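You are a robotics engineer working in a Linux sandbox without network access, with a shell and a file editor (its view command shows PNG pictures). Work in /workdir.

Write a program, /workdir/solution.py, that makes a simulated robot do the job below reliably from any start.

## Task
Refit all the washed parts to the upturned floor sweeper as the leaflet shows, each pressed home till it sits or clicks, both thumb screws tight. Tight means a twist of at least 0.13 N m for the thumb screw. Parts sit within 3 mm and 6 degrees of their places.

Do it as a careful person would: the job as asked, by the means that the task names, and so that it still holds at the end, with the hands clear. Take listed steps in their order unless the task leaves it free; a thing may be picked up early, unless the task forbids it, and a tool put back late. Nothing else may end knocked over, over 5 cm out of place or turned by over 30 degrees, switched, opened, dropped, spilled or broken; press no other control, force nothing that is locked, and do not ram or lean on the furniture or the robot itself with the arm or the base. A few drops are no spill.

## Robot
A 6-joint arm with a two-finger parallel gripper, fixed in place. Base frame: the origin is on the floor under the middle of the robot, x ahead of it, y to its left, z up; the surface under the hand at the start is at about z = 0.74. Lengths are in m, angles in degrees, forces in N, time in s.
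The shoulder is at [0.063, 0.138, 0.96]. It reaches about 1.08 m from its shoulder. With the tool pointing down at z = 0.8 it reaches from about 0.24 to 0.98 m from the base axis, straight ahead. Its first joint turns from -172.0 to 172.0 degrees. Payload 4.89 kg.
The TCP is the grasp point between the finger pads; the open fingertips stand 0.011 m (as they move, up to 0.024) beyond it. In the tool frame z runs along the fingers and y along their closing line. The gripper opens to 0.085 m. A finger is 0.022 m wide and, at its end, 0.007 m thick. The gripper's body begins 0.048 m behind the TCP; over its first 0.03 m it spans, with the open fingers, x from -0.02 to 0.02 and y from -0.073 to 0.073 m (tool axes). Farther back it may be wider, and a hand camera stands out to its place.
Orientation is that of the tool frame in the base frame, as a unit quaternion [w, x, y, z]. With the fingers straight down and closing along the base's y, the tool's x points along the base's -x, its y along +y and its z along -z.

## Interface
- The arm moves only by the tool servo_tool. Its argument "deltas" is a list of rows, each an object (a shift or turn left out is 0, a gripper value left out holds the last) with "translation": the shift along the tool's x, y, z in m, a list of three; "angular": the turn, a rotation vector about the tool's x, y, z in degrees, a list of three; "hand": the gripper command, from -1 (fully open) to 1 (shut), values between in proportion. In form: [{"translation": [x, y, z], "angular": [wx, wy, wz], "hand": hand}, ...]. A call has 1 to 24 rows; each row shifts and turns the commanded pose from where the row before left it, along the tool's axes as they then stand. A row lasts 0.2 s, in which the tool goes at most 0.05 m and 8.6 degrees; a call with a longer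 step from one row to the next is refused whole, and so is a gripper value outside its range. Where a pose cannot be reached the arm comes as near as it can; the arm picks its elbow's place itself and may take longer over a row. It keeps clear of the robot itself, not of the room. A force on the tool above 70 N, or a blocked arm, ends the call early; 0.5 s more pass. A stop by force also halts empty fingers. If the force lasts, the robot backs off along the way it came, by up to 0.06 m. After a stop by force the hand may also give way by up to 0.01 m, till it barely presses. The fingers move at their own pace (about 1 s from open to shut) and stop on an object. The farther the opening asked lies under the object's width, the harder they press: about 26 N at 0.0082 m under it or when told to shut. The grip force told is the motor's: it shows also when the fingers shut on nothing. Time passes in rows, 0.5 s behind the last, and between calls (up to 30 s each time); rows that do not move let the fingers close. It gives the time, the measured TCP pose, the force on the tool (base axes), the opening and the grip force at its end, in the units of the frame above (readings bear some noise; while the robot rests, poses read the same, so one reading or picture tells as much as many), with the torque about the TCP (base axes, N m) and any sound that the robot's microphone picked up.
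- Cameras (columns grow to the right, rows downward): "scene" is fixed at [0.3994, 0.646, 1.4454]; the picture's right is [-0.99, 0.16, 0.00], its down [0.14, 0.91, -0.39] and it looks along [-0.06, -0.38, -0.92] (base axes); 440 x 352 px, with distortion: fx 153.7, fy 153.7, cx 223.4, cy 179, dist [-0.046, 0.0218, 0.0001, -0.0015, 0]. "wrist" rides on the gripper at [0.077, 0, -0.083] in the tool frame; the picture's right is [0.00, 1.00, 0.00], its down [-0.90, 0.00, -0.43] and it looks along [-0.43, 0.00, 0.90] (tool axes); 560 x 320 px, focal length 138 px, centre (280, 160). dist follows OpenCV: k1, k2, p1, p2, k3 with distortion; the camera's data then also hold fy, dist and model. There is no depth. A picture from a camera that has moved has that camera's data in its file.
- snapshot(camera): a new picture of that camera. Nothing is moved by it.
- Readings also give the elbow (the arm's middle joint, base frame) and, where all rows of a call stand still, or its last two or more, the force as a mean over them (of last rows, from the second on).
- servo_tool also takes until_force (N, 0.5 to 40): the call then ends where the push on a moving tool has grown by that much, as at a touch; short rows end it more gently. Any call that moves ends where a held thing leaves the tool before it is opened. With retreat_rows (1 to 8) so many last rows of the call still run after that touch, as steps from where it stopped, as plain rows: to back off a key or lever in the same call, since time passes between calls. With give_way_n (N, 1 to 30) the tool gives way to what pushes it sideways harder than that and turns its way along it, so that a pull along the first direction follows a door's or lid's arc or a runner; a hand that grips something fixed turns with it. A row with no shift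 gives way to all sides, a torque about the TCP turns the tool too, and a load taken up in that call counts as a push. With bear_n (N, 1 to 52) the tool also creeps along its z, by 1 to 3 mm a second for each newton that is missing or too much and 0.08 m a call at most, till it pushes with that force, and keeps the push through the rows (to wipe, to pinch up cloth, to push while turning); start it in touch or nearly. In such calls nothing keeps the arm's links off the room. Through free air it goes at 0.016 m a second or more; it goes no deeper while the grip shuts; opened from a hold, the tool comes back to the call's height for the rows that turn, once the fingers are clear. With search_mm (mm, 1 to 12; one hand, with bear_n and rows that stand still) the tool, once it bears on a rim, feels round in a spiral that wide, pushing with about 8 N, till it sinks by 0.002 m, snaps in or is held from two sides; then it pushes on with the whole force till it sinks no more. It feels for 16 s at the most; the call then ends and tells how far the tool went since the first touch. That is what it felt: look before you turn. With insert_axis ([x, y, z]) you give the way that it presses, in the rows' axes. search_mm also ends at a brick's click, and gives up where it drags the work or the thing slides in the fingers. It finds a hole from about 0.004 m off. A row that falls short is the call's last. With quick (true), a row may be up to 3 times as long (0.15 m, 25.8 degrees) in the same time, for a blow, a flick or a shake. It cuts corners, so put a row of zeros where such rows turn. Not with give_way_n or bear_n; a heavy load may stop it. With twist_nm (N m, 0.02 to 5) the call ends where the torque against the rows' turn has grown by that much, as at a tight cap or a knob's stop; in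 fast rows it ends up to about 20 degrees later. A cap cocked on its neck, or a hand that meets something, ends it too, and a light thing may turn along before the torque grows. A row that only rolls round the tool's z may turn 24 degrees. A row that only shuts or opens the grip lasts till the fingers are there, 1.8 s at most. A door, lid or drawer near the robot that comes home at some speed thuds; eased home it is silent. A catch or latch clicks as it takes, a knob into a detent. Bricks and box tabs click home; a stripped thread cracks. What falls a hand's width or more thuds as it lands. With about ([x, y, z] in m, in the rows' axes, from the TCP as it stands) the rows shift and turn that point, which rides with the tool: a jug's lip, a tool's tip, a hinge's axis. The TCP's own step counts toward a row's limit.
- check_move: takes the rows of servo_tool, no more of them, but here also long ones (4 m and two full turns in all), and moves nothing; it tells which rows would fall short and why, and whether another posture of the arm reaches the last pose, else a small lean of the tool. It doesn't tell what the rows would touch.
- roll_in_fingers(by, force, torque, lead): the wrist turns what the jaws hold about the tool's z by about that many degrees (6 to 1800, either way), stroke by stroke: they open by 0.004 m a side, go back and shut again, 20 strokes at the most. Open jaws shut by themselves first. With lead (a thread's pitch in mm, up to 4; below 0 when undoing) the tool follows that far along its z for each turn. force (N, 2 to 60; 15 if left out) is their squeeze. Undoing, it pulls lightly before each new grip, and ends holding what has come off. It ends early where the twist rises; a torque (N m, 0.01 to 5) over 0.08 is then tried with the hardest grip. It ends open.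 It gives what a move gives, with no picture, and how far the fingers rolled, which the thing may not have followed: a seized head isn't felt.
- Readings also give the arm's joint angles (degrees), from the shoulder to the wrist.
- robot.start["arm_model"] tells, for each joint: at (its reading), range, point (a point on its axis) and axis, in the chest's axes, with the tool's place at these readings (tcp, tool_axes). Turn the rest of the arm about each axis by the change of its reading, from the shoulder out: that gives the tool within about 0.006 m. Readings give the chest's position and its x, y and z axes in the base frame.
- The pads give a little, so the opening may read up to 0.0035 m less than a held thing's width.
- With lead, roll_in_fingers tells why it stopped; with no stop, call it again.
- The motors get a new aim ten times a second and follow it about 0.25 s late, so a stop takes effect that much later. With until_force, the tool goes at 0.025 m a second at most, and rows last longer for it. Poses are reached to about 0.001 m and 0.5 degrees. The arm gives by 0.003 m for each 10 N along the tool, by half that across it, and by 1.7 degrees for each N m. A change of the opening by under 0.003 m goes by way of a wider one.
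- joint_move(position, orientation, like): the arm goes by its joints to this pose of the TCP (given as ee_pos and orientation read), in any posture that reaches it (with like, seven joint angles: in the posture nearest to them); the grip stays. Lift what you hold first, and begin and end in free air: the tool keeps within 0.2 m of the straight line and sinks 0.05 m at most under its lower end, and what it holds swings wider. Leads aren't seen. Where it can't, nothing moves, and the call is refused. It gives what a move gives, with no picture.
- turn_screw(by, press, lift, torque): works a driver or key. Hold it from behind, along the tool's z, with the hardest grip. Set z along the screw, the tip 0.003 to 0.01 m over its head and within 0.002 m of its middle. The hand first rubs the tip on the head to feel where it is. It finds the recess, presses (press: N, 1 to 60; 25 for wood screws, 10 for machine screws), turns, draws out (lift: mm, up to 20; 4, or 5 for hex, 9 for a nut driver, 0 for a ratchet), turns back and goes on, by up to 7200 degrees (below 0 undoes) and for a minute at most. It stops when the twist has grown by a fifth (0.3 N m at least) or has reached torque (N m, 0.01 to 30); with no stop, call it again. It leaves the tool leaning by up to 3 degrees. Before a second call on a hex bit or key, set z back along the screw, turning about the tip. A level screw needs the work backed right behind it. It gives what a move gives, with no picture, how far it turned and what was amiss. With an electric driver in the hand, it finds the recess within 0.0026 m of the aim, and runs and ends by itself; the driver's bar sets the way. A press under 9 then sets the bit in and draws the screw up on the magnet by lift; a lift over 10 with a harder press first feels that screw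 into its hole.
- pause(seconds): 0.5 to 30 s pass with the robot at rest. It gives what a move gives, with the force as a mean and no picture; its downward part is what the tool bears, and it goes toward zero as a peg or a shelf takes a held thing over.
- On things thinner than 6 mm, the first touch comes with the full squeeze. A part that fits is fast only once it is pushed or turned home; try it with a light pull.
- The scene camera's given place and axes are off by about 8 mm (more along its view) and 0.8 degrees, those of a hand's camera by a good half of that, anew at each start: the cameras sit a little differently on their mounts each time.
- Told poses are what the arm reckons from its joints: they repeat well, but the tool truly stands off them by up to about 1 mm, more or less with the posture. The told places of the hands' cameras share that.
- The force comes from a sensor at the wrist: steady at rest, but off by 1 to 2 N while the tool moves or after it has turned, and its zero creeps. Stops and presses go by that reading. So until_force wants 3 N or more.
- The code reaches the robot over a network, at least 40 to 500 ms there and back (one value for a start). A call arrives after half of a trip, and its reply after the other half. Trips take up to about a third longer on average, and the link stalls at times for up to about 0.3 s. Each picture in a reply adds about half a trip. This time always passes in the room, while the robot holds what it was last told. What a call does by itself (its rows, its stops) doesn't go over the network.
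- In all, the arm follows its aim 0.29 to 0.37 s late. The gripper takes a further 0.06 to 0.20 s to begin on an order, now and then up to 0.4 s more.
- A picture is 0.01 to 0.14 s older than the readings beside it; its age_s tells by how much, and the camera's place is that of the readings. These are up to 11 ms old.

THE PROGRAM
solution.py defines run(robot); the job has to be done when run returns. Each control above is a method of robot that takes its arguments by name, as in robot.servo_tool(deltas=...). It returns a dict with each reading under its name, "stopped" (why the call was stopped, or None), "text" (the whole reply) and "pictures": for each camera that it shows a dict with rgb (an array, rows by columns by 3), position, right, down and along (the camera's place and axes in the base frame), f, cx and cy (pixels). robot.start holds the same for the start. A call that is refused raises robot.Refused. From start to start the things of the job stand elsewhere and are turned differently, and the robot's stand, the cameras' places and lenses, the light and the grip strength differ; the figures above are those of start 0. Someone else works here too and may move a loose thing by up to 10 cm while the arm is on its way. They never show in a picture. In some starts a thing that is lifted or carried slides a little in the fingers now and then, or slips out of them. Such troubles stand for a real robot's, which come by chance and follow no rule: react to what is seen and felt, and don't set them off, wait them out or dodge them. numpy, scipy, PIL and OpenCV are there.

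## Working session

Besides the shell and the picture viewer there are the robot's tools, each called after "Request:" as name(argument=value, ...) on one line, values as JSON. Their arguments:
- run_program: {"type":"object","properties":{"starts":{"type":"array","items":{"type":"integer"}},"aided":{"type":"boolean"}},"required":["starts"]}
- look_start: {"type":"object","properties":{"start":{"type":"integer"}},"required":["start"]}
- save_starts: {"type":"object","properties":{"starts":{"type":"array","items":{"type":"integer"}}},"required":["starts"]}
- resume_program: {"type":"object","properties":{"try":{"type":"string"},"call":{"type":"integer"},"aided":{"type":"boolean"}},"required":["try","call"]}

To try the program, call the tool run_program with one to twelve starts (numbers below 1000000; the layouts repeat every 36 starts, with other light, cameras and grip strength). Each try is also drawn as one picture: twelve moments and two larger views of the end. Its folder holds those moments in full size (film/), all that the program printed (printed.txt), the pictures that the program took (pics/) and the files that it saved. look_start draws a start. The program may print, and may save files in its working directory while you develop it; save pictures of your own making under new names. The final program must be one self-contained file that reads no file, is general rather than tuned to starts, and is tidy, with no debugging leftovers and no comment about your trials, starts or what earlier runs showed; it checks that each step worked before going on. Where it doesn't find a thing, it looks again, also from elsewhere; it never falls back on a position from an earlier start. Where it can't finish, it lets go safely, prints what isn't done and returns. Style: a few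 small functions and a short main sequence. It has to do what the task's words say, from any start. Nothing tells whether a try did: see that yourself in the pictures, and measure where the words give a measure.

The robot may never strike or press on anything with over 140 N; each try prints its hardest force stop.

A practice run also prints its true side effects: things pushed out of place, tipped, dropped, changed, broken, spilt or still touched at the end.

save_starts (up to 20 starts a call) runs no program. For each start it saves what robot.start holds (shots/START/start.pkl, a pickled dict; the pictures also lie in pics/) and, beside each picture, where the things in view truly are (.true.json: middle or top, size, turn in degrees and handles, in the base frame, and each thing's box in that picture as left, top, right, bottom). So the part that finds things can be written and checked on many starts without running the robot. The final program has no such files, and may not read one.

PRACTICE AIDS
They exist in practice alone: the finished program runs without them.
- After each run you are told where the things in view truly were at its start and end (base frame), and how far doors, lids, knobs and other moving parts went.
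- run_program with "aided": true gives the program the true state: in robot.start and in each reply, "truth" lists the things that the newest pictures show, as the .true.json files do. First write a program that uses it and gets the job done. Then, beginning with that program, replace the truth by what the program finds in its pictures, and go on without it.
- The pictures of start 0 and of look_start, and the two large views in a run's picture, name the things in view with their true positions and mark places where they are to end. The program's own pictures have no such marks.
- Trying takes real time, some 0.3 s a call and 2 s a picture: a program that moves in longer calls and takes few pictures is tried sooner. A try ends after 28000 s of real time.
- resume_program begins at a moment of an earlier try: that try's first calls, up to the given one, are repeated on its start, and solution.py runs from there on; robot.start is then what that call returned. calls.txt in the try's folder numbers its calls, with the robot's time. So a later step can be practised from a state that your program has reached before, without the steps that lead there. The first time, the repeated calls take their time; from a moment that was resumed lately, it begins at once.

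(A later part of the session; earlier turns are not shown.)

```bash
cd /workdir && cat src/40_arm.py src/50_bench.py
```

```text
# ---------------------------------------------------------------- the arm

DOWN = pose(ry=180)
AXIS = np.array([60.0, 0.0, 960.0])  # where the first two joints' axes meet
UPPER_ARM, FOREARM, WRIST_SIDE, WRIST_OUT, WRIST_TO_TCP = 425.0, 392.0, 134.0, 100.0, 242.0


class Trouble(Exception):
    """Something didn't work."""


def bearing_of(point):
    return np.degrees(np.arctan2(point[1] - AXIS[1], point[0] - AXIS[0]))


def split(T):
    """A tool pose as its place, its lean (a level rotation vector) and its spin relative to the arm."""
    lean = swing((0, 0, -1), T[:3, 2])
    yaw = yaw_of(pose(0, 0, 0, *-lean) @ T @ DOWN)
    return np.r_[T[:3, 3], lean[:2], wrap(yaw - bearing_of(T[:3, 3]) + 13)]


def join(x, y, z, lean_x, lean_y, spin):
    return pose(x, y, z, lean_x, lean_y) @ pose(rz=spin + bearing_of((x, y)) - 13) @ DOWN


def between(A, B, step=45.0, turn=7.0):
    """Poses from after A up to B, along which the last joint doesn't wind up."""
    a, b = split(A), split(B)
    swing = abs(b[5] - a[5] + bearing_of(b) - bearing_of(a)) + norm(b[3:5] - a[3:5])
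    count = int(max(norm(b[:3] - a[:3]) / step, swing / turn)) + 1
    yaws = np.linspace(a[5] + bearing_of(a), b[5] + bearing_of(b), count + 1)
    return [join(*p[:5], yaw - bearing_of(p)) for p, yaw in zip(np.linspace(a, b, count + 1), yaws)][1:]


def wrist_points(T):
    """Points along the axes of the wrist and forearm with the tool at T, or None if T is out of easy reach."""
    wrist = T[:3, 3] - WRIST_TO_TCP * T[:3, 2] - AXIS
    if norm(wrist[:2]) < 250:
        return None
    first = np.arctan2(wrist[1], wrist[0]) - np.arcsin(WRIST_SIDE / norm(wrist[:2]))
    side = np.array([-np.sin(first), np.cos(first), 0])
    out = unit(np.cross(T[:3, 2], side))
    end = wrist - WRIST_OUT * out - WRIST_SIDE * side
    span = norm(end)
    if not 150 < span < UPPER_ARM + FOREARM - 8 or out @ T[:3, 0] > 0.96 or abs(split(T)[5]) > 172:
        return None
    along = (UPPER_ARM ** 2 - FOREARM ** 2 + span ** 2) / (2 * span)
    elbow = (end * along + np.cross(end, side) * np.sqrt(UPPER_ARM ** 2 - along ** 2)) / span
    bend = wrist - WRIST_OUT * out
    links = [(wrist + 140 * T[:3, 2], wrist - 25 * T[:3, 2]), (wrist, bend - 25 * out), (bend, end - 25 * side), (end, (end + elbow) / 2)]
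    return AXIS + np.vstack([np.linspace(a, b, 7) for a, b in links])


class Arm:
    """The robot's controls in terms of poses, with its latest readings."""

    def __init__(self, robot):
        self.robot, self.lens, self.heard = robot, Lens(), ''
        self.read(robot.start)

    def read(self, reply):
        w, x, y, z = reply['orientation']
        self.T = pose(*1000 * np.array(reply['ee_pos']), *Rotation.from_quat([x, y, z, w]).as_rotvec(degrees=True))
        self.aim, self.opening = self.T, 1000 * reply['grip_width']
        self.heard += str(reply.get('heard', ''))

    def call(self, control, **arguments):
        """Work one of the robot's controls; gives why it was stopped, or None."""
        try:
            reply = control(**arguments)
        except self.robot.Refused as refusal:
            raise Trouble(refusal) from None
        self.read(reply)
        return reply['stopped']

    def follow(self, poses, opening=None, **options):
        """Run through the poses; gives why a feeling move ended early, or None."""
        for first in range(0, len(poses), 24):
            batch = poses[first:first + 24]
            steps = [inv(A) @ B for A, B in zip([self.aim] + batch, batch)]
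            rows = [{'translation': (step[:3, 3] / 1000).tolist(), 'angular': turn_of(step).tolist()} for step in steps]
            if opening is not None:
                rows[0]['hand'] = float(np.clip(1 - opening / 42.5, -1, 1))
            stopped = self.call(self.robot.servo_tool, deltas=rows, **options)
            if stopped and ('left the tool' in stopped or not options):
                raise Trouble(stopped)
            if stopped or 'bear_n' in options:
                return stopped
            lag = inv(batch[-1]) @ self.T
            self.aim = batch[-1] @ pose(*0.4 * lag[:3, 3], *0.4 * turn_of(lag)) if norm(lag[:3, 3]) < 5 else self.T
        return None

    def go(self, T, opening=None, step=45.0, **options):
        return self.follow(between(self.aim, T, step) + [T], opening, **options)

    def feel(self, T, force, step=3.0):
        """Creep to T; gives whether a push of this force stopped the hand."""
        way = (T - self.aim)[:3, 3]
        stopped = self.go(T, step=max(step, norm(way) / 22), until_force=force)
        if stopped:
            self.aim = shifted(T, *unit(way) * (unit(way) @ (self.T - T)[:3, 3]))
        return bool(stopped)

    def grip(self, opening):
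        self.follow([self.aim] * 2, opening)

    def look(self):
        return View(self.robot.snapshot(camera='wrist')['pictures']['wrist'], self.lens, self.T, self.opening)
# ---------------------------------------------------------------- the bench: what stands where

SNUG = 0.03  # slack for a pose that is known to be level and on the table


class Part:
    def __init__(self, kind, T, score=1.0):
        if kind == 'roller':
            T = pose(*T[:3, 3], rz=yaw_of(T)) @ pose(ry=-np.degrees(np.arcsin(T[2, 0])))
        self.kind, self.shape, self.T, self.score = kind, SHAPES[kind], T, score
        self.fitted, self.pressed, self.grip, self.failed, self.moves = False, False, None, [], 0

    @property
    def centre(self):
        return apply(self.T, self.shape.middle)

    @property
    def doubt(self):
        """Below 0 if the part is surely there. The larger it is, the less likely it has tipped over."""
        return SURE.get(self.kind, 0.7) + min((self.shape.reach / 140) ** 2, 0.18) * (1 - self.T[2, 2]) - self.score

    def overlaps(self, other):
        return 'tray' not in (self.kind, other.kind) and any(
            (a.shape.distance(a.T, apply(b.T, b.shape.points[::5])) < 4).mean() > 0.3 for a, b in ((self, other), (other, self)))


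class Bench:
    """The arm and the things around it."""

    def __init__(self, robot):
        self.arm, self.parts, self.hunches, self.table = Arm(robot), [], [], pose(rz=-90)
        self.sweeper = self.leaflet = self.outline = self.held = self.in_hand = None

    def fixtures(self):
        return [(SWEEPER, self.sweeper), (LEAFLET, self.leaflet)]

    def near(self, point, reach, but=None):
        """The shapes and poses of the parts within reach of a point."""
        return [(p.shape, p.T) for p in self.parts if p is not but and norm(p.T[:3, 3] - point) < reach + p.shape.radius]

    def aloft(self, points):
        """How far points stay from the table and the sweeper's body."""
        body = np.maximum(SWEEPER.distance(self.sweeper, points), -HOLLOWS.distance(self.sweeper, points))
        return np.minimum(body, points[:, 2] - TABLE_Z)

    def room(self, shape, T, but=None):
        """How far a shape at pose T stays from the table, the sweeper and the parts."""
        points = apply(T, shape.points)
        points = points[points[:, 2] < TABLE_Z + 125]
        gaps = [[25.0], self.aloft(points)]
        for other, place in self.near(T[:3, 3], shape.radius, but):
            gaps += [other.distance(place, points), shape.distance(T, apply(place, other.corners))]
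        return np.concatenate(gaps).min()

    def load(self):
        """Points all over the hand and what it holds, in the tool's frame."""
        held = [apply(self.in_hand, self.held.shape.corners)] if self.held else []
        return np.vstack([hand_shape(70).points[::3], CAMERA.points[::2]] + held)

    def off_leaflet(self, points):
        across, up, before = apply(inv(self.leaflet @ SHEET), points).T
        return norm(np.c_[abs(across) - 210, up - 300, before].clip(0)).min()

    def allows(self, T):
        """Whether the arm reaches a pose and keeps off the leaflet there."""
        wrist = wrist_points(T)
        if wrist is None or wrist[7:, 2].min() < TABLE_Z + 95:
            return False
        return self.leaflet is None or self.off_leaflet(wrist) > 52 and self.off_leaflet(apply(T, self.load())) > 6

    def clears(self, T):
        """Whether the hand and what it holds pass over the parts."""
        loads = [(self.held.shape, T @ self.in_hand)] if self.held else []
        return all(self.room(shape, place, self.held) > 2 for shape, place in loads + [(hand_shape(85), T)])

    def route(self, A, B):
        """Poses from A to B that rise over the parts and go round the leaflet."""
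        if norm(split(A) - split(B)) < 15:
            return between(A, B) + [B]
        ceiling = 18 + max([TABLE_Z + PLATE + 10] + [apply(p.T, p.shape.corners)[:, 2].max() for p in self.parts if p is not self.held])
        back = -(self.table if self.leaflet is None else self.leaflet)[:2, 1]
        for ways_in in sorted(product(range(0, 400, 70), repeat=2), key=sum):
            a, b = (shifted(T, *by * back, max(0, ceiling - apply(T, self.load())[:, 2].min())) for T, by in zip((A, B), ways_in))
            up, over, down = ([] if np.allclose(P, Q) else between(P, Q, 30 if self.held else 45) for P, Q in ((A, a), (a, b), (b, B)))
            slanting = (up if ways_in[0] else []) + (down if ways_in[1] else [])
            if all(map(self.allows, (up + over + down)[1:])) and all(map(self.clears, slanting)):
                return up + [a] + over + [b] + down + [B]
        raise Trouble('no way round the leaflet')

    def travel(self, T, opening=85):
        self.arm.follow(self.route(self.arm.aim, T), opening)

    def look_from(self, x, y, height, spin, lean=0.0):
        """A picture from over this spot, or from as near to it as the arm may go."""
        out = pose(rz=bearing_of((x, y)))[:2, :2]
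        poses = (join(*(x, y) - by * out[:, 0], TABLE_Z + height, *-lean * out[:, 1], spin) for by in range(0, 600, 20))
        self.travel(next(filter(self.allows, poses), self.arm.aim))
        return self.arm.look()

    def find_sweeper(self):
        """Find the sweeper and the leaflet, and learn the hand camera's mount and tint on the sweeper's plate."""
        arm, pictures = self.arm, self.arm.robot.start['pictures']
        ahead = np.array([480, 250, TABLE_Z + PLATE])
        hints = [match_pattern(sweeper_pattern(), [view], ahead, 400, range(0, 360, 15), 14)
                 for view in (View(pictures['scene'], Lens()), View(pictures['wrist'], arm.lens, arm.T))]
        spots = [T[:3, 3] for _, T in sorted(hints, key=lambda hint: -hint[0])]
        for spot in spots + [apply(pose(rz=a), (600, 0, ahead[2])) for a in (40, 15, -10, 65)]:
            views = [self.look_from(*spot[:2], 260, 13)]
            score, T = match_pattern(sweeper_pattern(), views, spot, 180, range(0, 360, 15), 12)
            if score > 0.58:
                break
        else:
            raise Trouble('the sweeper is nowhere to be seen')
        x, y = T[:2, 3]
        out = pose(x, y, TABLE_Z, rz=bearing_of((x, y)) - 90)
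        leaning = self.look_from(*apply(out, (0, -30, 0))[:2], 210, 13, 35)
        for spin, height, back, lean in ((-110, 150, 25, 0), (13, 110, 30, 18), (130, 150, 25, 0), (70, 115, -10, -15)):
            arm.go(join(x, y, TABLE_Z + height, 0, 0, spin) @ pose(-back, ry=-lean))
            views.append(arm.look())
        arm.lens.tint = tint_of(T, views)
        slack = (10, 10, 0.01, 0.01, 0.01, 5)
        T, _ = fit_edges(SWEEPER, T, views, slack, (10, 8, 5, 3), lens=arm.lens)
        bare = join(*apply(T, (-70, -35, tip_depth(0))), 0, 0, 70)
        arm.go(shifted(bare, z=15), 0)
        if arm.feel(shifted(bare, z=-15), 4, 1.5):
            T[2, 3] = arm.T[2, 3] - tip_depth(0)
        self.sweeper, share = fit_edges(SWEEPER, T, views, slack, (3, 2, 2), lens=arm.lens)
        log('sweeper', share, vec(self.sweeper), vec(arm.lens.mount), arm.lens.tint)
        yaws = yaw_of(out) + np.arange(-45, 46, 9)
        self.leaflet = match_pattern(leaflet_pattern(), [leaning], apply(out, (0, 250, 0)), 220, yaws, 14)[1]
        self.table = out @ pose(rz=wrap(yaw_of(self.leaflet) - yaw_of(out)) / 2)

    def track(self, view, others=()):
        """Update the sweeper's pose, and that of the fitted parts, from a view."""
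        fitted = [part for part in self.parts if part.fitted]
        shape, slack = assembly(len(fitted)), (5, 5, 0.05, 0.01, 0.01, 2)
        T, share = fit_edges(shape, self.sweeper, [view], slack, (3, 2, 1.5), others)
        if share < 0.45:
            moved_to = match_pattern(sweeper_pattern(), [view], T[:3, 3], 120, yaw_of(T) + np.arange(-45, 46, 9), 8)[1]
            fits = [fit_edges(shape, start, [view], slack, (14, 9, 5, 3, 2, 1.5), others) for start in (self.sweeper, moved_to)]
            T, share = max((T, share + 0.1), *fits, key=lambda fit: fit[1])
        log('track', share, vec(inv(self.sweeper) @ T))
        for part in fitted:
            part.T = T @ inv(self.sweeper) @ part.T
        self.sweeper = T

    def floor(self, kind, points):
        """These points, brought to the height at which a part would rest there: on the sweeper, the tray or the table."""
        points = points * (1, 1, 0) + (0, 0, TABLE_Z)
        stands = [(SWEEPER, self.sweeper, PLATE)] + [(p.shape, p.T, IN_TRAY.get(kind, 20)) for p in self.parts if p.kind == 'tray']
        points[..., 2] += np.max([height * (shape.distance(T, points + (0, 0, 10)) < 0) for shape, T, height in stands], 0)
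        return points

    def on_sweeper(self, part):
        return self.floor(part.kind, part.centre)[2] == TABLE_Z + PLATE

    def check(self, kind, T, views, but=None):
        """The part that the views show near pose T, resting or propped up by something, with a score that tells how surely."""
        shape, fits = SHAPES[kind], [Part(kind, T, 0.0)]
        others = self.fixtures() + self.near(T[:3, 3], shape.radius + 20, but)
        views = best_views(shape, T, views, self.fixtures())
        for start, give in [(shape.settled(T, self.floor(kind, apply(T, shape.middle))[2]), SNUG), (T, 6.0)][:len(views)]:
            if give == SNUG or any(other.distance(place, apply(T, shape.points)).min() < 2 for other, place in others):
                P, share = fit_edges(shape, start, views, (10, 10, give, give, give, 15), (6, 4, 2, 1.5), others)
                sunk = max(0, -3 - self.aloft(apply(P, shape.points)).min())
                fits.append(Part(kind, P, share + likeness(shape, P, views, others) - 0.2 * (give > SNUG) - 0.04 * sunk))
        return max(fits, key=lambda part: part.score)

    def plan(self, views, but=None):
        plan = Plan(views, [(LEAFLET, self.leaflet)])
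        for shape, T in [(SWEEPER, self.sweeper)] + self.near(AXIS, FAR, but):
            plan.explain(shape, T)
        return plan

    def recheck(self, part, views):
        """Update a loose part's pose from new views; gives whether it's still there."""
        guesses = self.plan(views, part).guesses(part.kind, self.floor(part.kind, part.centre), 1 + self.on_sweeper(part))
        fits = [self.check(part.kind, T, views, part) for _, T in [(0, part.T)] + guesses]
        seen = min(fits, key=lambda fit: fit.doubt - 0.08 * (fit is fits[0]))
        log('recheck', part.kind, seen.score, vec(inv(part.T) @ seen.T), truth(self, part.kind, seen.T))
        part.score = seen.score  # log
        if seen.doubt > (0.4 if self.on_sweeper(seen) else 0.2):
            return False
        part.T = seen.T
        return True

    def missing(self):
        kinds = [step[0] for step in STEPS] + ['tray']
        return [kind for kind in SHAPES if kinds.count(kind) > sum(part.kind == kind for part in self.parts)]

    def spot(self, views, frame, width, depth):
        """Add the missing parts that the views show within so far of a frame's origin."""
        plan, xs, ys = self.plan(views), np.arange(-width, width, CELL), np.arange(-depth, depth, CELL)
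        cells = apply(shifted(frame, z=TABLE_Z - frame[2, 3]), grid(xs, ys, [0])).reshape(len(xs), len(ys), 3)
        self.outline = plan.table_outline(cells) if self.outline is None else self.outline
        mask = np.reshape([cv2.pointPolygonTest(self.outline, (x, y), True) > 10 for x, y, _ in cells.reshape(-1, 3)], cells.shape[:2])
        for effort, count, doubt in ((0, 4, -0.3), (0, 14, -0.15), (0, 14, 0), (1, 6, 0), (2, 2, 0)):
            found = []
            for kind in self.missing():
                points = plan.blobs(SHAPES[kind], self.floor(kind, cells), mask, count)
                guesses = sorted([guess for point in points for guess in plan.guesses(kind, point, effort)], key=lambda g: -g[0])
                found += [self.check(kind, T, views) for _, T in guesses[:count + 4 * effort]]
            for part in sorted(found, key=lambda p: p.doubt):
                if part.doubt < doubt and part.kind in self.missing() and not any(map(part.overlaps, self.parts)):
                    log('found', effort, part.kind, part.score, vec(part.T), truth(self, part.kind, part.T))
                    self.parts.append(part)
                    plan.explain(part.shape, part.T)
            self.hunches += [part for part in found if 0 < part.doubt < 0.35]

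    def survey(self, shift=0.0):
        """Look the table over for the missing parts."""
        right = [(90, -130, 0), (380, -50, -90), (400, 190, -90), (330, 330, 90), (330, 70, 90)]
        views = [self.look_from(*apply(self.table, (x + shift, y, 0))[:2], 210, 13 + spin)
                 for x, y, spin in [(-x, y, -spin) for x, y, spin in right[::-1]] + right]
        self.leaflet, _ = fit_edges(LEAFLET, self.leaflet, views, (10, 10, SNUG, SNUG, SNUG, 4), (6, 4, 2), [(SWEEPER, self.sweeper)])
        self.spot(views, self.table @ pose(y=90), 660, 400)

    def search(self, point):
        """Look afresh at the loose parts round a point, and for those that are missing."""
        over = pose(*point, rz=bearing_of(point))
        views = [self.look_from(*apply(over, (x, y, 0))[:2], 190, 13 + spin) for x, y, spin in ((10, -20, 80), (-10, 0, 0), (10, 20, -80))]
        for part in [p for p in self.parts if not p.fitted and p.kind != 'tray' and norm((p.centre - point)[:2]) < 120]:
            if not self.recheck(part, views):
                self.parts.remove(part)
        self.spot(views, over, 260, 260)
        self.hunches = [hunch for hunch in self.hunches if norm((hunch.centre - point)[:2]) > 40]

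    def loose(self, kind):
        """The nearest loose part of this kind. If none is known, look closely at what resembled one, then all over again."""
        for tries in range(10):
            parts = [part for part in self.parts if part.kind == kind and not part.fitted]
            hunches = [hunch for hunch in self.hunches if hunch.kind == kind and not any(map(hunch.overlaps, self.parts))]
            if parts:
                return min(parts, key=lambda part: norm(part.centre - AXIS))
            if tries in (2, 5):
                self.survey(50 * (-1) ** tries)
            elif hunches:
                self.search(min(hunches, key=lambda hunch: hunch.doubt).centre)
        raise Trouble(f'no {kind} is to be seen')

    def free_spots(self, part):
        """Spots on the table, to either side of the sweeper, with room for this part and the hand."""
        points = apply(self.table, grid(np.arange(-480, 481, 20), np.arange(-200, 201, 20), [8]))
        gaps = [shape.distance(T, points) for shape, T in self.near(AXIS, FAR, part)] + [
            SWEEPER.distance(self.sweeper, points) - 20, LEAFLET.distance(self.leaflet, points) - 40, 900 - norm((points - AXIS)[:, :2]),
            [cv2.pointPolygonTest(self.outline, tuple(point[:2]), True) for point in points]]
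        merit = np.min(gaps, 0).clip(max=part.shape.radius + 60) - 0.03 * norm(points - part.centre)
        return [half[m.argmax()] for half, m in zip(np.array_split(points, 2), np.array_split(merit, 2))]
```

```bash
cd /workdir && cat src/60_handle.py src/70_steps.py
```

```text
# ---------------------------------------------------------------- choosing a grip

BITE = 5.0  # how far the fingertips reach beyond the middle of a pinch
HOVER = 55.0
Move = namedtuple('Move', 'cost grip goal final')  # a final goal is in the sweeper's frame; any other is a rest on the table


class Grip:
    """A way to hold a part: the tool's pose in the part's frame, and the width between the pads.

    A skewed grip comes at the part turned about the upright; the part turns into line as the fingers shut.
    """

    def __init__(self, rank, pinch, flip, lean, slide, skew, play):
        middle, self.width = pinch
        self.rank, self.skew, self.cost = rank, skew, abs(slide) + 2 * abs(skew) + 2 * (10 - play)
        self.gape = min(85, self.width + play + abs(skew))
        self.pads = pose(slide, 0, tip_depth(self.width) - BITE)
        self.tool, self.approach = (middle @ pose(rz=flip + by) @ DOWN @ pose(ry=lean) @ inv(self.pads) for by in (0, skew))

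    def fits(self, shape):
        return all(hand_shape(round(opening)).distance(T, shape.points).min() > gap
                   for T, opening, gap in ((self.tool, self.width + 3, 0), (self.approach, self.gape, 1.5)))

    def likeness(self, other):
        """The cost of resembling a grip that has failed."""
        return max(0, 40 - norm(turn_of(inv(self.approach) @ other.approach)) - 4 * abs(self.gape - other.gape))

    def cramp(self, bench, part, tool, opening):
        """The cost of too little room for the hand with the fingers up to this wide."""
        return cramp(min(bench.room(shape, tool, part) for shape in (hand_shape(round(self.width)), hand_shape(round(opening)), CAMERA)))

    def reach(self, bench, part, tool, opening):
        """The cost of coming down to this tool pose."""
        allowed = all(bench.allows(shifted(tool, z=z)) for z in (0, HOVER / 2, HOVER))
        return self.cramp(bench, part, tool, opening) if allowed else FAR


@lru_cache(maxsize=None)
def grips_of(kind):
    top, lying = SHAPES[kind].corners[:, 2].max(), 103 if kind == 'wiper' else 90
    pinches = [(pose(rz=turn) @ pose(offset, 0, height), width) for offset, height, turn, width in PINCHES[kind]]
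    pinches += [(pose(z=top / 2, rx=s * lying), top) for s in SIDES]  # from foot to top, for a part that lies on its side
    gapes = [(0, 4.5)] + [(skew, 10) for skew in ([0] if kind == 'screw' else range(-36, 37, 12))]
    return [Grip(0 if kind in TURNS else rank, pinch, flip, lean, slide, *gape) for (rank, pinch), flip, lean, slide, gape
            in product(enumerate(pinches), (0, 180), range(-180, 180, 10), (0, -6, 6), gapes)]


def lean_of(tool):
    return np.degrees(np.arccos(np.clip(-tool[..., 2, 2], -1, 1)))


def strain(tool):
    lean, roll = lean_of(tool), abs(tool[..., 2, 1])
    return np.maximum(lean, 2 * lean - 50) + 300 * roll + FAR * ((lean > 62) | (roll > 0.4))


def cramp(room):
    return 30 * max(0, 0.5 - room)


def flips_left(kind, T):
    """How many quarter turns in the hand a part that lies like this needs to stand upright."""
    level = any(abs((T @ pose(rz=pinch[2]))[2, 1]) < 0.4 for pinch in PINCHES[kind])
    return 0 if T[2, 2] > 0.7 else 1 if T[2, 2] > -0.4 and level else 2


def rests(bench, part):
    """Poses on the table that bring the part nearer to being fitted, each with its cost."""
    spots, now = bench.free_spots(part), flips_left(part.kind, part.T)
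    for rest in attitudes(part.kind, by_hand=True):
        flips = flips_left(part.kind, rest)
        cost = 100 + 160 * flips + 100 * part.moves * (flips >= now)
        for spot, yaw in product(spots * (flips <= now), range(0, 360, 45)):
            goal = pose(*spot[:2], TABLE_Z, rz=yaw) @ rest
            yield cost + 0.02 * norm(spot - part.centre) + cramp(bench.room(part.shape, shifted(goal, z=8), part) - 7), goal


def holds(part):
    """The grips that suit the way the part lies, the best first, each with its cost."""
    tools = [(part.T @ grip.approach, grip) for grip in grips_of(part.kind)]
    return sorted([(grip.cost + strain(T) + twist(T) + sum(map(grip.likeness, part.failed)), grip)
                   for T, grip in tools if strain(T) < FAR], key=lambda hold: hold[0])


def twist(tool):
    return max(0, abs(split(tool)[5]) - 90) / 20


def ending_costs(part, grip, ends, final):
    """The costs of letting go of the part at these poses. Only a screw goes into its place at a slant; a rest wants a deep hold."""
    tools = ends @ grip.tool
    askew = (grip.skew != 0) | (lean_of(tools) > (42 if part.kind == 'screw' else 12))
    shallow = norm((grip.tool @ grip.pads)[:3, 3] - part.shape.middle)
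    return strain(tools) + np.where(final, strain(tools) + 10 * grip.rank + FAR * askew, min(2 * shallow, 40))


def onward_cost(bench, part, rest, step):
    """By how much the move after this rest is harder than it should be."""
    now, part.T = part.T, part.shape.settled(rest, TABLE_Z)
    part.moves += 1
    cost = best_move(bench, part, holds(part), step, False).cost - (20, 230, 390)[flips_left(part.kind, part.T)]
    part.T, part.moves = now, part.moves - 1
    return np.clip(cost, 0, 250)


def best_move(bench, part, grips, step, foresight=True):
    """The best move for a part: to its place in this step if there's a good grip for that, else to a rest on the table."""
    places = [] if bench.held or bench.on_sweeper(part) else [(0, bench.sweeper @ pose(*step.place))]
    turns = [pose(rz=turn) for turn in range(0, 360, TURNS.get(part.kind, 180))]
    extras, ends, goals = map(np.array, zip(*[
        (extra, goal @ turn, n) for n, (extra, goal) in enumerate([*places, *rests(bench, part)]) for turn in turns]))
    final = goals < len(places)
    unforeseen, best = ~final & foresight, Move(FAR, None, None, False)
    for cost, grip in takewhile(lambda hold: hold[0] + extras.min() < best.cost, grips):
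        costs = cost + ending_costs(part, grip, ends, final)
        if (costs + extras).min() < best.cost and not bench.held:
            costs += grip.reach(bench, part, part.T @ grip.approach, grip.gape) if grip.fits(part.shape) else FAR
        hopeful = np.argsort(costs + extras)[:np.sum(costs + extras < best.cost)]
        for n in (n for n in hopeful if costs[n] + extras[n] < best.cost):
            tool = shifted(ends[n] @ grip.tool, z=step.inside - 1 if final[n] else 3)
            costs[n] += twist(tool) + grip.reach(bench, part, tool, grip.width + 4 if final[n] else grip.gape)
            if costs[n] + extras[n] < best.cost and unforeseen[n]:
                extras[goals == goals[n]] += onward_cost(bench, part, ends[n], step)
                unforeseen[goals == goals[n]] = False
            if costs[n] + extras[n] < best.cost:
                best = Move(costs[n] + extras[n], grip, inv(bench.sweeper) @ ends[n] if final[n] else ends[n], final[n])
    return best


def choose(bench, part, step):
    move = best_move(bench, part, [(0, part.grip)] if bench.held else holds(part), step, not bench.held)
    if not move.grip:
        raise Trouble('there is no way to hold it')
    log('grip', part.kind, move.cost, move.final, vec(move.grip.tool @ DOWN), vec(move.goal))
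    return move
# ---------------------------------------------------------------- handling a part

def inspect(bench, part):
    """Look at the part from close by and from two sides."""
    x, y, z = bench.floor(part.kind, part.centre)
    spin = next((split(part.T @ grip.approach)[5].clip(-120, 120) for _, grip in holds(part)), 0)
    height = max(z + 115, apply(part.T, part.shape.corners)[:, 2].max() + 40) - TABLE_Z
    views = [bench.look_from(x, y, height, spin - np.copysign(turn, spin)) for turn in (100, 0)]
    note(bench, 'close', kind=part.kind, T=part.T)  # log
    if not bench.recheck(part, views):
        raise Trouble('it is no longer where it was')


def take(bench, part, move):
    arm, grip, tool = bench.arm, move.grip, part.T @ move.grip.approach
    part.failed.append(grip)
    part.pressed = False
    bench.travel(shifted(tool, z=HOVER), grip.gape)
    arm.feel(tool, 6, 5)
    if arm.T[2, 3] > tool[2, 3] + BITE + 1:
        raise Trouble('something is in the way of the fingers')
    arm.grip(0)
    x, _, z = apply(inv(arm.T @ grip.pads), (tool @ grip.pads)[:3, 3])
    log('in hand', x, z)
    if arm.opening < 1:
        raise Trouble('the fingers missed it')
    bench.held, bench.in_hand, part.grip = part, pose(x, 0, z) @ inv(grip.tool), grip
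    if bench.on_sweeper(part) and arm.feel(shifted(arm.aim, z=25), 12):
        let_go(bench, 4)
        raise Trouble('it is stuck')
    arm.go(shifted(tool, z=HOVER), step=20)
    if move.final and not -3 < arm.opening - grip.width < 1.2:
        raise Trouble('it sits askew in the fingers')
    part.failed.pop()


def carry(bench, T):
    """Bring the held part to pose T."""
    bench.travel(T @ inv(bench.in_hand), None)
    if bench.arm.opening < 1:
        raise Trouble('it slipped out of the fingers')


def let_go(bench, by):
    part, bench.held = bench.held, None
    part.T = bench.arm.T @ bench.in_hand
    bench.arm.grip(bench.arm.opening + by)


def set_down(bench, move):
    arm, part = bench.arm, bench.held
    carry(bench, shifted(move.goal, z=25))
    arm.feel(shifted(arm.aim, z=-30), 4)
    let_go(bench, move.grip.gape - arm.opening)
    part.T = part.shape.settled(part.T, TABLE_Z)
    arm.go(shifted(arm.aim, z=HOVER))


def fit_in_hand(shape, T, view):
    """The held part's true pose: it may sit to one side on the pads, or have slid down."""
    pivot, fits = pose(*T[:3, 3], rz=yaw_of(view.tool)), []
    for x, z, slack, odds in [(0, 0, (1.5, 0.3, 0.05), 1.0), *[(x, 0, (2, 0.3, 0.05), 0.9) for x in (-6, -3, 3, 6)],
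                              *[(0, z, (0.7, 0.3, 2), 0.8) for z in (-3, -6)]]:
        start = pivot @ pose(x, 0, z) @ inv(pivot) @ T
        P, share = fit_edges(shape, start, [view], (*slack, 0.05, 0.05, 0.3), (4, 3, 2, 1.5), pivot=pivot)
        fits.append((odds * (share + 0.1), P))
    log('hand', np.array([f[0] for f in fits]))
    return max(fits, key=lambda fit: fit[0])[1]


def aim(bench, step, move):
    """Hold the part over its place and look; gives the tool's pose with the part seated, and how far the part seems to have sagged."""
    arm, shape = bench.arm, bench.held.shape
    for _ in range(3):
        goal = bench.sweeper @ move.goal
        carry(bench, shifted(goal, z=step.entry + 15))
        view = arm.look()
        note(bench, 'aim', kind=step.kind, T=arm.T @ bench.in_hand, pads=arm.T @ move.grip.pads, sweeper=bench.sweeper)  # log
        T = fit_in_hand(shape, arm.T @ bench.in_hand, view)
        log('slid', vec(inv(arm.T @ bench.in_hand) @ T), truth(bench, step.kind, T))
        bench.track(view, [(shape, T)])
        if norm((bench.sweeper @ move.goal - goal)[:3, 3]) < 8:
            break
    sag = (arm.T @ bench.in_hand - T)[2, 3]
    return shifted(bench.sweeper @ move.goal @ inv(T) @ arm.T, z=-sag), max(sag, 0)


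def lower(arm, T):
    """Feel down to T, going on from wherever the sides of a pocket push the hand."""
    for force in (5, 8, 8):
        before = arm.T[2, 3]
        if not arm.feel(T, force, 2) or not T[2, 3] + 1 < arm.T[2, 3] < before - 0.5:
            return
        T = shifted(T, *(arm.T - T)[:2, 3])


def insert(bench, step, move):
    """Lower the held part into its place, feeling round where it meets a rim, and let go of it there."""
    arm, part = bench.arm, bench.held
    arm.heard = ''
    for search in (2.5, 4, 6):
        tool, sag = aim(bench, step, move)
        heights = np.arange(1.5, step.inside - 1, 0.5)
        end = next((h for h in heights if not move.grip.cramp(bench, part, shifted(tool, z=h), move.grip.width + 6)), heights[-1])
        arm.go(shifted(tool, z=step.entry + 4 + sag))
        lower(arm, shifted(tool, z=end))
        log('end', end, 'off', vec(inv(tool) @ arm.T))
        on_rim = arm.T[2, 3] > tool[2, 3] + step.inside and 'snap' not in arm.heard
        if on_rim:
            arm.follow([arm.aim] * 2, bear_n=9, search_mm=search, insert_axis=(-arm.T[2, :3]).tolist())
            log('off', vec(inv(tool) @ arm.T))
        if arm.T[2, 3] < tool[2, 3] + step.inside + sag or 'snap' in arm.heard:
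            let_go(bench, 4)
            arm.go(shifted(arm.aim, z=45))
            if on_rim:
                bench.track(arm.look(), [(part.shape, part.T)])
            part.T = bench.sweeper @ move.goal
            return
        arm.go(shifted(arm.aim, z=15))
    raise Trouble('it would not go in')


def over_top(bench, step, along, opening):
    """The upright tool pose at which the fingertips are level with the top of the fitted part."""
    T = bench.sweeper @ pose(*step.place) @ pose(along, 0, step.top + tip_depth(opening))
    poses = [T @ pose(rz=turn) @ DOWN for turn in range(0, 360, 180 if step.kind == 'bearing' else 90)]
    return min(poses, key=lambda P: abs(split(P)[5] - split(bench.arm.aim)[5]) + FAR * (not bench.allows(P)))


def press_home(bench, step):
    """Press on the part till it sits at its height and, if it's one that clicks, has clicked."""
    arm, opening = bench.arm, 14 if step.kind == 'bearing' else 0
    arm.grip(opening)
    for force in (20, 35):
        proud = []
        for along in step.presses:
            T = over_top(bench, step, along, opening)
            above = shifted(T, z=step.inside + 8)
            arm.go(above)
            arm.feel(shifted(T, z=-14), force, 5)
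            if arm.T[2, 3] > T[2, 3] + 2 and len(step.presses) == 1:
                arm.follow([arm.aim] * 2, bear_n=force, search_mm=force / 5)
            proud.append(arm.T[2, 3] - T[2, 3])
            arm.go(above)
        log('proud', np.array(proud), arm.heard)
        seated = -3 < min(proud) and max(proud) < 2
        if seated and (step.kind not in CLICKING or 'snap' in arm.heard or force > 20):
            return
    raise Trouble(f'it stands {max(proud):.0f} mm proud')


def tighten(bench, step):
    """Turn a thumb screw that stands in its hole till it is tight."""
    arm = bench.arm
    arm.grip(35)
    head = over_top(bench, step, 0, 24)[:3, 3]
    arm.go(join(*head + (0, 0, 14), 0, 0, split(arm.T)[5]))
    for _ in range(6):
        arm.feel(join(*head - (0, 0, 4), 0, 0, split(arm.T)[5]), 6)
        stopped = arm.call(arm.robot.roll_in_fingers, by=1800, force=20, torque=0.18, lead=0.8)
        if stopped:
            break
    arm.go(shifted(arm.aim, z=25))
    if 'torque asked for' not in str(stopped):
        raise Trouble(f'it did not come tight: {stopped}')


def in_place(bench, step, part):
    off = inv(bench.sweeper @ pose(*step.place)) @ part.T
    return norm(off[:2, 3]) < 4 and off[2, 3] < step.inside and off[2, 2] > 0.99 and (part.kind in TURNS or abs(off[1, 0]) < 0.1)


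def attempt(bench, step, part):
    """Fit the part, or else lay it down so that it is easier to take."""
    inspect(bench, part)
    if part.pressed or not in_place(bench, step, part):
        move = choose(bench, part, step)
        take(bench, part, move)
        if not move.final:
            part.moves += 1
            return set_down(bench, move)
        insert(bench, step, move)
    part.pressed = True
    if step.kind == 'screw':
        tighten(bench, step)
        if QUICK: step = step._replace(top=36)  # log
    press_home(bench, step)
    part.fitted = True


def recover(bench, step, part):
    """After a mishap: put down what is held, draw back and look where things are now."""
    arm = bench.arm
    arm.go(shifted(arm.aim, z=25), step=6)
    if bench.held:
        part.T = arm.T @ bench.in_hand
        if arm.opening > 1:
            set_down(bench, choose(bench, part, step))
        part.T, bench.held = part.shape.settled(part.T, bench.floor(part.kind, part.centre)[2]), None
    bench.search(part.centre)


def refit(bench, step):
    """Do one step of the leaflet, trying again after any mishap."""
    for _ in range(10):
        part = bench.loose(step.kind)
        log('=====', step.kind, vec(part.T))
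        for action in (attempt, recover, recover):
            try:
                action(bench, step, part)
                break
            except Trouble as trouble:
                print(f'{step.kind}: {trouble}')
                log('TROUBLE', trouble)
        if part.fitted or bench.held:
            break
    if not part.fitted:
        raise Trouble(f'the {step.kind} could not be fitted')


def stand_clear(bench):
    """Put down what is still held, and take the open hand out of the way."""
    arm = bench.arm
    with suppress(Trouble):
        if bench.held:
            arm.feel(shifted(arm.aim, z=TABLE_Z - arm.T[2, 3]), 4)
            let_go(bench, 10)
    with suppress(Trouble):
        arm.go(shifted(arm.aim, z=80))
        arm.grip(85)


def run(robot):
    robot = Spy(robot)  # log
    bench, to_do = Bench(robot), list(STEPS)
    try:
        bench.find_sweeper()
        bench.survey()
        log('missing', bench.missing())
        while to_do:
            keep(bench)  # log
            refit(bench, to_do[0])
            to_do.pop(0)
        print('All parts are fitted and both screws are tight.')
    except (Trouble, robot.Refused) as trouble:
        print(f'Stopped: {trouble}. Not fitted:', ', '.join(step.kind for step in to_do))
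    stand_clear(bench)
    final(bench)  # log
```

```bash
cd /workdir && cat dev/log.py; cat lg trb sm show; ls runs/018_start6 runs/018_start6/film
```

```text
import pickle,time,os
np.set_printoptions(precision=2,suppress=True,linewidth=200)
def vec(T): return np.r_[T[:3,3],turn_of(T)]
_LOG=open('log.txt','a') if 'runs' in os.getcwd() else None
def log(*a):
    print(*[round(float(x),2) if isinstance(x,(float,np.floating)) else x for x in a],file=_LOG,flush=True)
class Spy:
    def __init__(s,robot): s.r=robot; s.start=robot.start; s.Refused=robot.Refused; s.n=0; s.rng=np.random.default_rng(int(robot.start['pictures']['wrist']['rgb'].sum())); s.t0=time.time(); s.last=robot.start; s.truth=robot.start.get('truth')
    def __getattr__(s,name):
        def f(**k):
            if QUICK and name=='roll_in_fingers': k['by']=300
            drop=name=='servo_tool' and len(k)==1 and len(k['deltas'])>9 and s.last['gripper_force']>10 and s.last['grip_width']>.002 and s.rng.random()<DROP
            if drop: k['deltas']=k['deltas'][:int(len(k['deltas'])*min(1,s.rng.uniform(.25,1.05)))][:23]+[{'hand':1-(s.last['grip_width']*1000+5)/42.5}]
            r=getattr(s.r,name)(**k); s.n+=1
            if drop: r=s.r.servo_tool(deltas=[{'hand':1}]); s.n+=1; r['stopped']='DROP: left the tool'
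            if QUICK and name=='roll_in_fingers': r['stopped']='torque asked for'
            if name=='snapshot':
                s.truth=r.get('truth')
                pickle.dump(dict(pic=r['pictures'][k['camera']],truth=s.truth,last={a:b for a,b in s.last.items() if a not in('pictures','truth')}),open(f'v{s.n:03d}.pkl','wb')); log(f'  #{s.n} snap t={time.time()-s.t0:.0f}')
            else:
                s.last=r
                extra={a:b for a,b in r.items() if a not in('stopped','text','clock','ee_pos','orientation','force','moment','grip_width','gripper_force','joint angles','elbow','pictures','truth','chest position','chest axes') and not a.startswith(('joints allow','stop','mean force'))}
                log(f'  #{s.n}',name[:5],len(k.get('deltas',())),{a:(np.round(b,2).tolist()) for a,b in k.items() if a!='deltas'} or '','p',np.array(r['ee_pos'])*1000,'F',np.array(r['force']).round(1),'w',round(r['grip_width']*1000,1),'g',r['gripper_force'],(r['stopped'] or '').split('; the commanded')[0].replace('stopped in row ','STOP').replace(': the force on the tool changed by as much as was asked',''),extra or '')
            return r
        return f
TN={'bearing':'roller bearing','roller':'brush roller','battery':'battery pack','cover':'battery cover','filter':'pleated filter','wheel':'wheel unit','brush':'corner brush','screw':'thumb screw','guard':'roller guard','wiper':'wiper strip','caster':'front caster','cup':'dust cup','lid':'dust cup lid','tray':'roller holder'}
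def truth(bench,kind,T):
    ts=[t for t in bench.arm.robot.truth or [] if t['name']==TN[kind]]
    if not ts: return ''
    t=min(ts,key=lambda t:norm(np.array(t['centre'])*1000-T[:3,3]))
    return f"TRUE {apply(inv(T),np.array(t['centre'])*1000).round(1)} yaw {wrap(t['yaw']-yaw_of(T),180):.1f} tilt {t['tilt']} foot {t['foot_top_z'][0]*1000-802:.0f}"
def keep(b):
    pickle.dump(dict(parts=[(p.kind,p.T,p.score,p.fitted) for p in b.parts],sweeper=b.sweeper,leaflet=b.leaflet,table=b.table,outline=b.outline,mount=b.arm.lens.mount,tint=b.arm.lens.tint,n=b.arm.robot.n),open(f'state{b.arm.robot.n:03d}.pkl','wb'))
def note(b,tag,**k): pickle.dump(k,open(f'{tag}{b.arm.robot.n:03d}.pkl','wb'))
def final(b):
    ts={}
    for spin in (13,100):
        b.look_from(*b.sweeper[:2,3],170,spin)
        for t in b.arm.robot.truth or []: ts[(t['name'],tuple(np.round(t['centre'],2)))]=t
    pickle.dump(list(ts.values()),open('final.pkl','wb'))
QUICK=True; DROP=0.0
#!/bin/bash
# compact log
sed -E "s/\{'stopped in row [0-9]+': \"[^\"]*\"(, )?/{/; s/stopped in row ([0-9]+): the force on the tool changed by as much as was asked; the commanded pose now lies on the row's line, as far along as the tool got/STOP\1/; s/'mean force': \[[^]]*\]//; s/\{\}//; s/  +/ /g; s/\[ /[/g; s/ \]/]/g; s/'//g" $1/log.txt
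#!/bin/bash
# tr RUN nth [before] [after]: log lines around the nth TROUBLE
./lg runs/$1 | sed -E 's/ servo//; s/until_force: /uf/; s/ g [0-9.]+ ?/ /' > tmp/l.txt
n=$(grep -n TROUBLE tmp/l.txt | sed -n ${2}p | cut -d: -f1)
sed -n "$((n-${3:-10})),$((n+${4:-0}))p" tmp/l.txt | grep -v snap | cut -c1-170
#!/bin/bash
# sm RUN kind : summary lines about one kind
./lg runs/$1 | awk -v k=$2 '/^=====/{on=($2==k)} /^ #/{n=$1} on&&(/^TROUBLE/||/^proud/||/^grip/||/^slid/||$2==k&&!/^=====/||$3==k){print n,$0}' | sed -E 's/(-?[0-9]+\.[0-9])[0-9]([] ])/\1\2/g; s/-?0\.([] ])/0\1/g; s/; the comm.*//; s/ '$2'//' | cut -c1-150
#!/bin/bash
# show run n n n ...  (full frames)
cd /workdir; ./py - "$@" <<'P'
from dev.lib import *
L=Lens(); mosaic([crop(runview(sys.argv[1],int(n),L),w=280,h=160,k=1 if len(sys.argv)>4 else 1.5) for n in sys.argv[2:]],3 if len(sys.argv)>4 else len(sys.argv)-2)
P
runs/018_start6:
aim308.pkl
aim418.pkl
aim456.pkl
aim735.pkl
aim757.pkl
aim779.pkl
calls.txt
close040.pkl
close081.pkl
close115.pkl
close129.pkl
close140.pkl
close151.pkl
close162.pkl
close173.pkl
close184.pkl
close195.pkl
close206.pkl
close217.pkl
close236.pkl
close249.pkl
close262.pkl
close275.pkl
close287.pkl
close302.pkl
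close320.pkl
close339.pkl
close355.pkl
close368.pkl
close383.pkl
close396.pkl
close411.pkl
close430.pkl
close450.pkl
close468.pkl
close487.pkl
close500.pkl
close514.pkl
close527.pkl
close542.pkl
close555.pkl
close570.pkl
close583.pkl
close598.pkl
close611.pkl
close627.pkl
close631.pkl
close698.pkl
close716.pkl
close729.pkl
close747.pkl
close751.pkl
close769.pkl
close773.pkl
film
film.png
final.pkl
log.txt
pics
printed.txt
solution.py
state036.pkl
state213.pkl
state316.pkl
state426.pkl
state464.pkl
state622.pkl
state694.pkl
state743.pkl
state765.pkl
v002.pkl
v004.pkl
v006.pkl
v008.pkl
v010.pkl
v012.pkl
v016.pkl
v018.pkl
v021.pkl
v023.pkl
v025.pkl
v027.pkl
v029.pkl
v031.pkl
v034.pkl
v036.pkl
v038.pkl
v040.pkl
v051.pkl
v053.pkl
v055.pkl
v057.pkl
v059.pkl
v062.pkl
v064.pkl
v066.pkl
v068.pkl
v070.pkl
v072.pkl
v075.pkl
v077.pkl
v079.pkl
v081.pkl
v085.pkl
v087.pkl
v089.pkl
v091.pkl
v093.pkl
v096.pkl
v098.pkl
v100.pkl
v102.pkl
v104.pkl
v106.pkl
v109.pkl
v111.pkl
v113.pkl
v115.pkl
v121.pkl
v123.pkl
v125.pkl
v127.pkl
v129.pkl
v132.pkl
v134.pkl
v136.pkl
v138.pkl
v140.pkl
v143.pkl
v145.pkl
v147.pkl
v149.pkl
v151.pkl
v154.pkl
v156.pkl
v158.pkl
v160.pkl
v162.pkl
v165.pkl
v167.pkl
v169.pkl
v171.pkl
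v173.pkl
v176.pkl
v178.pkl
v180.pkl
v182.pkl
v184.pkl
v187.pkl
v189.pkl
v191.pkl
v193.pkl
v195.pkl
v198.pkl
v200.pkl
v202.pkl
v204.pkl
v206.pkl
v209.pkl
v211.pkl
v213.pkl
v215.pkl
v217.pkl
v228.pkl
v230.pkl
v232.pkl
v234.pkl
v236.pkl
v241.pkl
v243.pkl
v245.pkl
v247.pkl
v249.pkl
v254.pkl
v256.pkl
v258.pkl
v260.pkl
v262.pkl
v267.pkl
v269.pkl
v271.pkl
v273.pkl
v275.pkl
v285.pkl
v287.pkl
v300.pkl
v302.pkl
v308.pkl
v318.pkl
v320.pkl
v331.pkl
v333.pkl
v335.pkl
v337.pkl
v339.pkl
v347.pkl
v349.pkl
v351.pkl
v353.pkl
v355.pkl
v366.pkl
v368.pkl
v381.pkl
v383.pkl
v394.pkl
v396.pkl
v403.pkl
v405.pkl
v407.pkl
v409.pkl
v411.pkl
v418.pkl
v428.pkl
v430.pkl
v442.pkl
v444.pkl
v446.pkl
v448.pkl
v450.pkl
v456.pkl
v466.pkl
v468.pkl
v479.pkl
v481.pkl
v483.pkl
v485.pkl
v487.pkl
v492.pkl
v494.pkl
v496.pkl
v498.pkl
v500.pkl
v506.pkl
v508.pkl
v510.pkl
v512.pkl
v514.pkl
v519.pkl
v521.pkl
v523.pkl
v525.pkl
v527.pkl
v534.pkl
v536.pkl
v538.pkl
v540.pkl
v542.pkl
v547.pkl
v549.pkl
v551.pkl
v553.pkl
v555.pkl
v562.pkl
v564.pkl
v566.pkl
v568.pkl
v570.pkl
v575.pkl
v577.pkl
v579.pkl
v581.pkl
v583.pkl
v590.pkl
v592.pkl
v594.pkl
v596.pkl
v598.pkl
v603.pkl
v605.pkl
v607.pkl
v609.pkl
v611.pkl
v618.pkl
v620.pkl
v622.pkl
v625.pkl
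v627.pkl
v629.pkl
v631.pkl
v634.pkl
v636.pkl
v638.pkl
v640.pkl
v642.pkl
v645.pkl
v647.pkl
v649.pkl
v651.pkl
v653.pkl
v655.pkl
v658.pkl
v660.pkl
v662.pkl
v664.pkl
v666.pkl
v668.pkl
v670.pkl
v673.pkl
v675.pkl
v677.pkl
v679.pkl
v681.pkl
v683.pkl
v686.pkl
v688.pkl
v690.pkl
v692.pkl
v694.pkl
v696.pkl
v698.pkl
v708.pkl
v710.pkl
v712.pkl
v714.pkl
v716.pkl
v727.pkl
v729.pkl
v735.pkl
v745.pkl
v747.pkl
v749.pkl
v751.pkl
v757.pkl
v767.pkl
v769.pkl
v771.pkl
v773.pkl
v779.pkl
v792.pkl
v794.pkl

runs/018_start6/film:
00_0s.png
01_61s.png
02_115s.png
03_195s.png
04_313s.png
05_504s.png
06_752s.png
07_1062s.png
08_1315s.png
09_1624s.png
10_1923s.png
11_2340s.png
```

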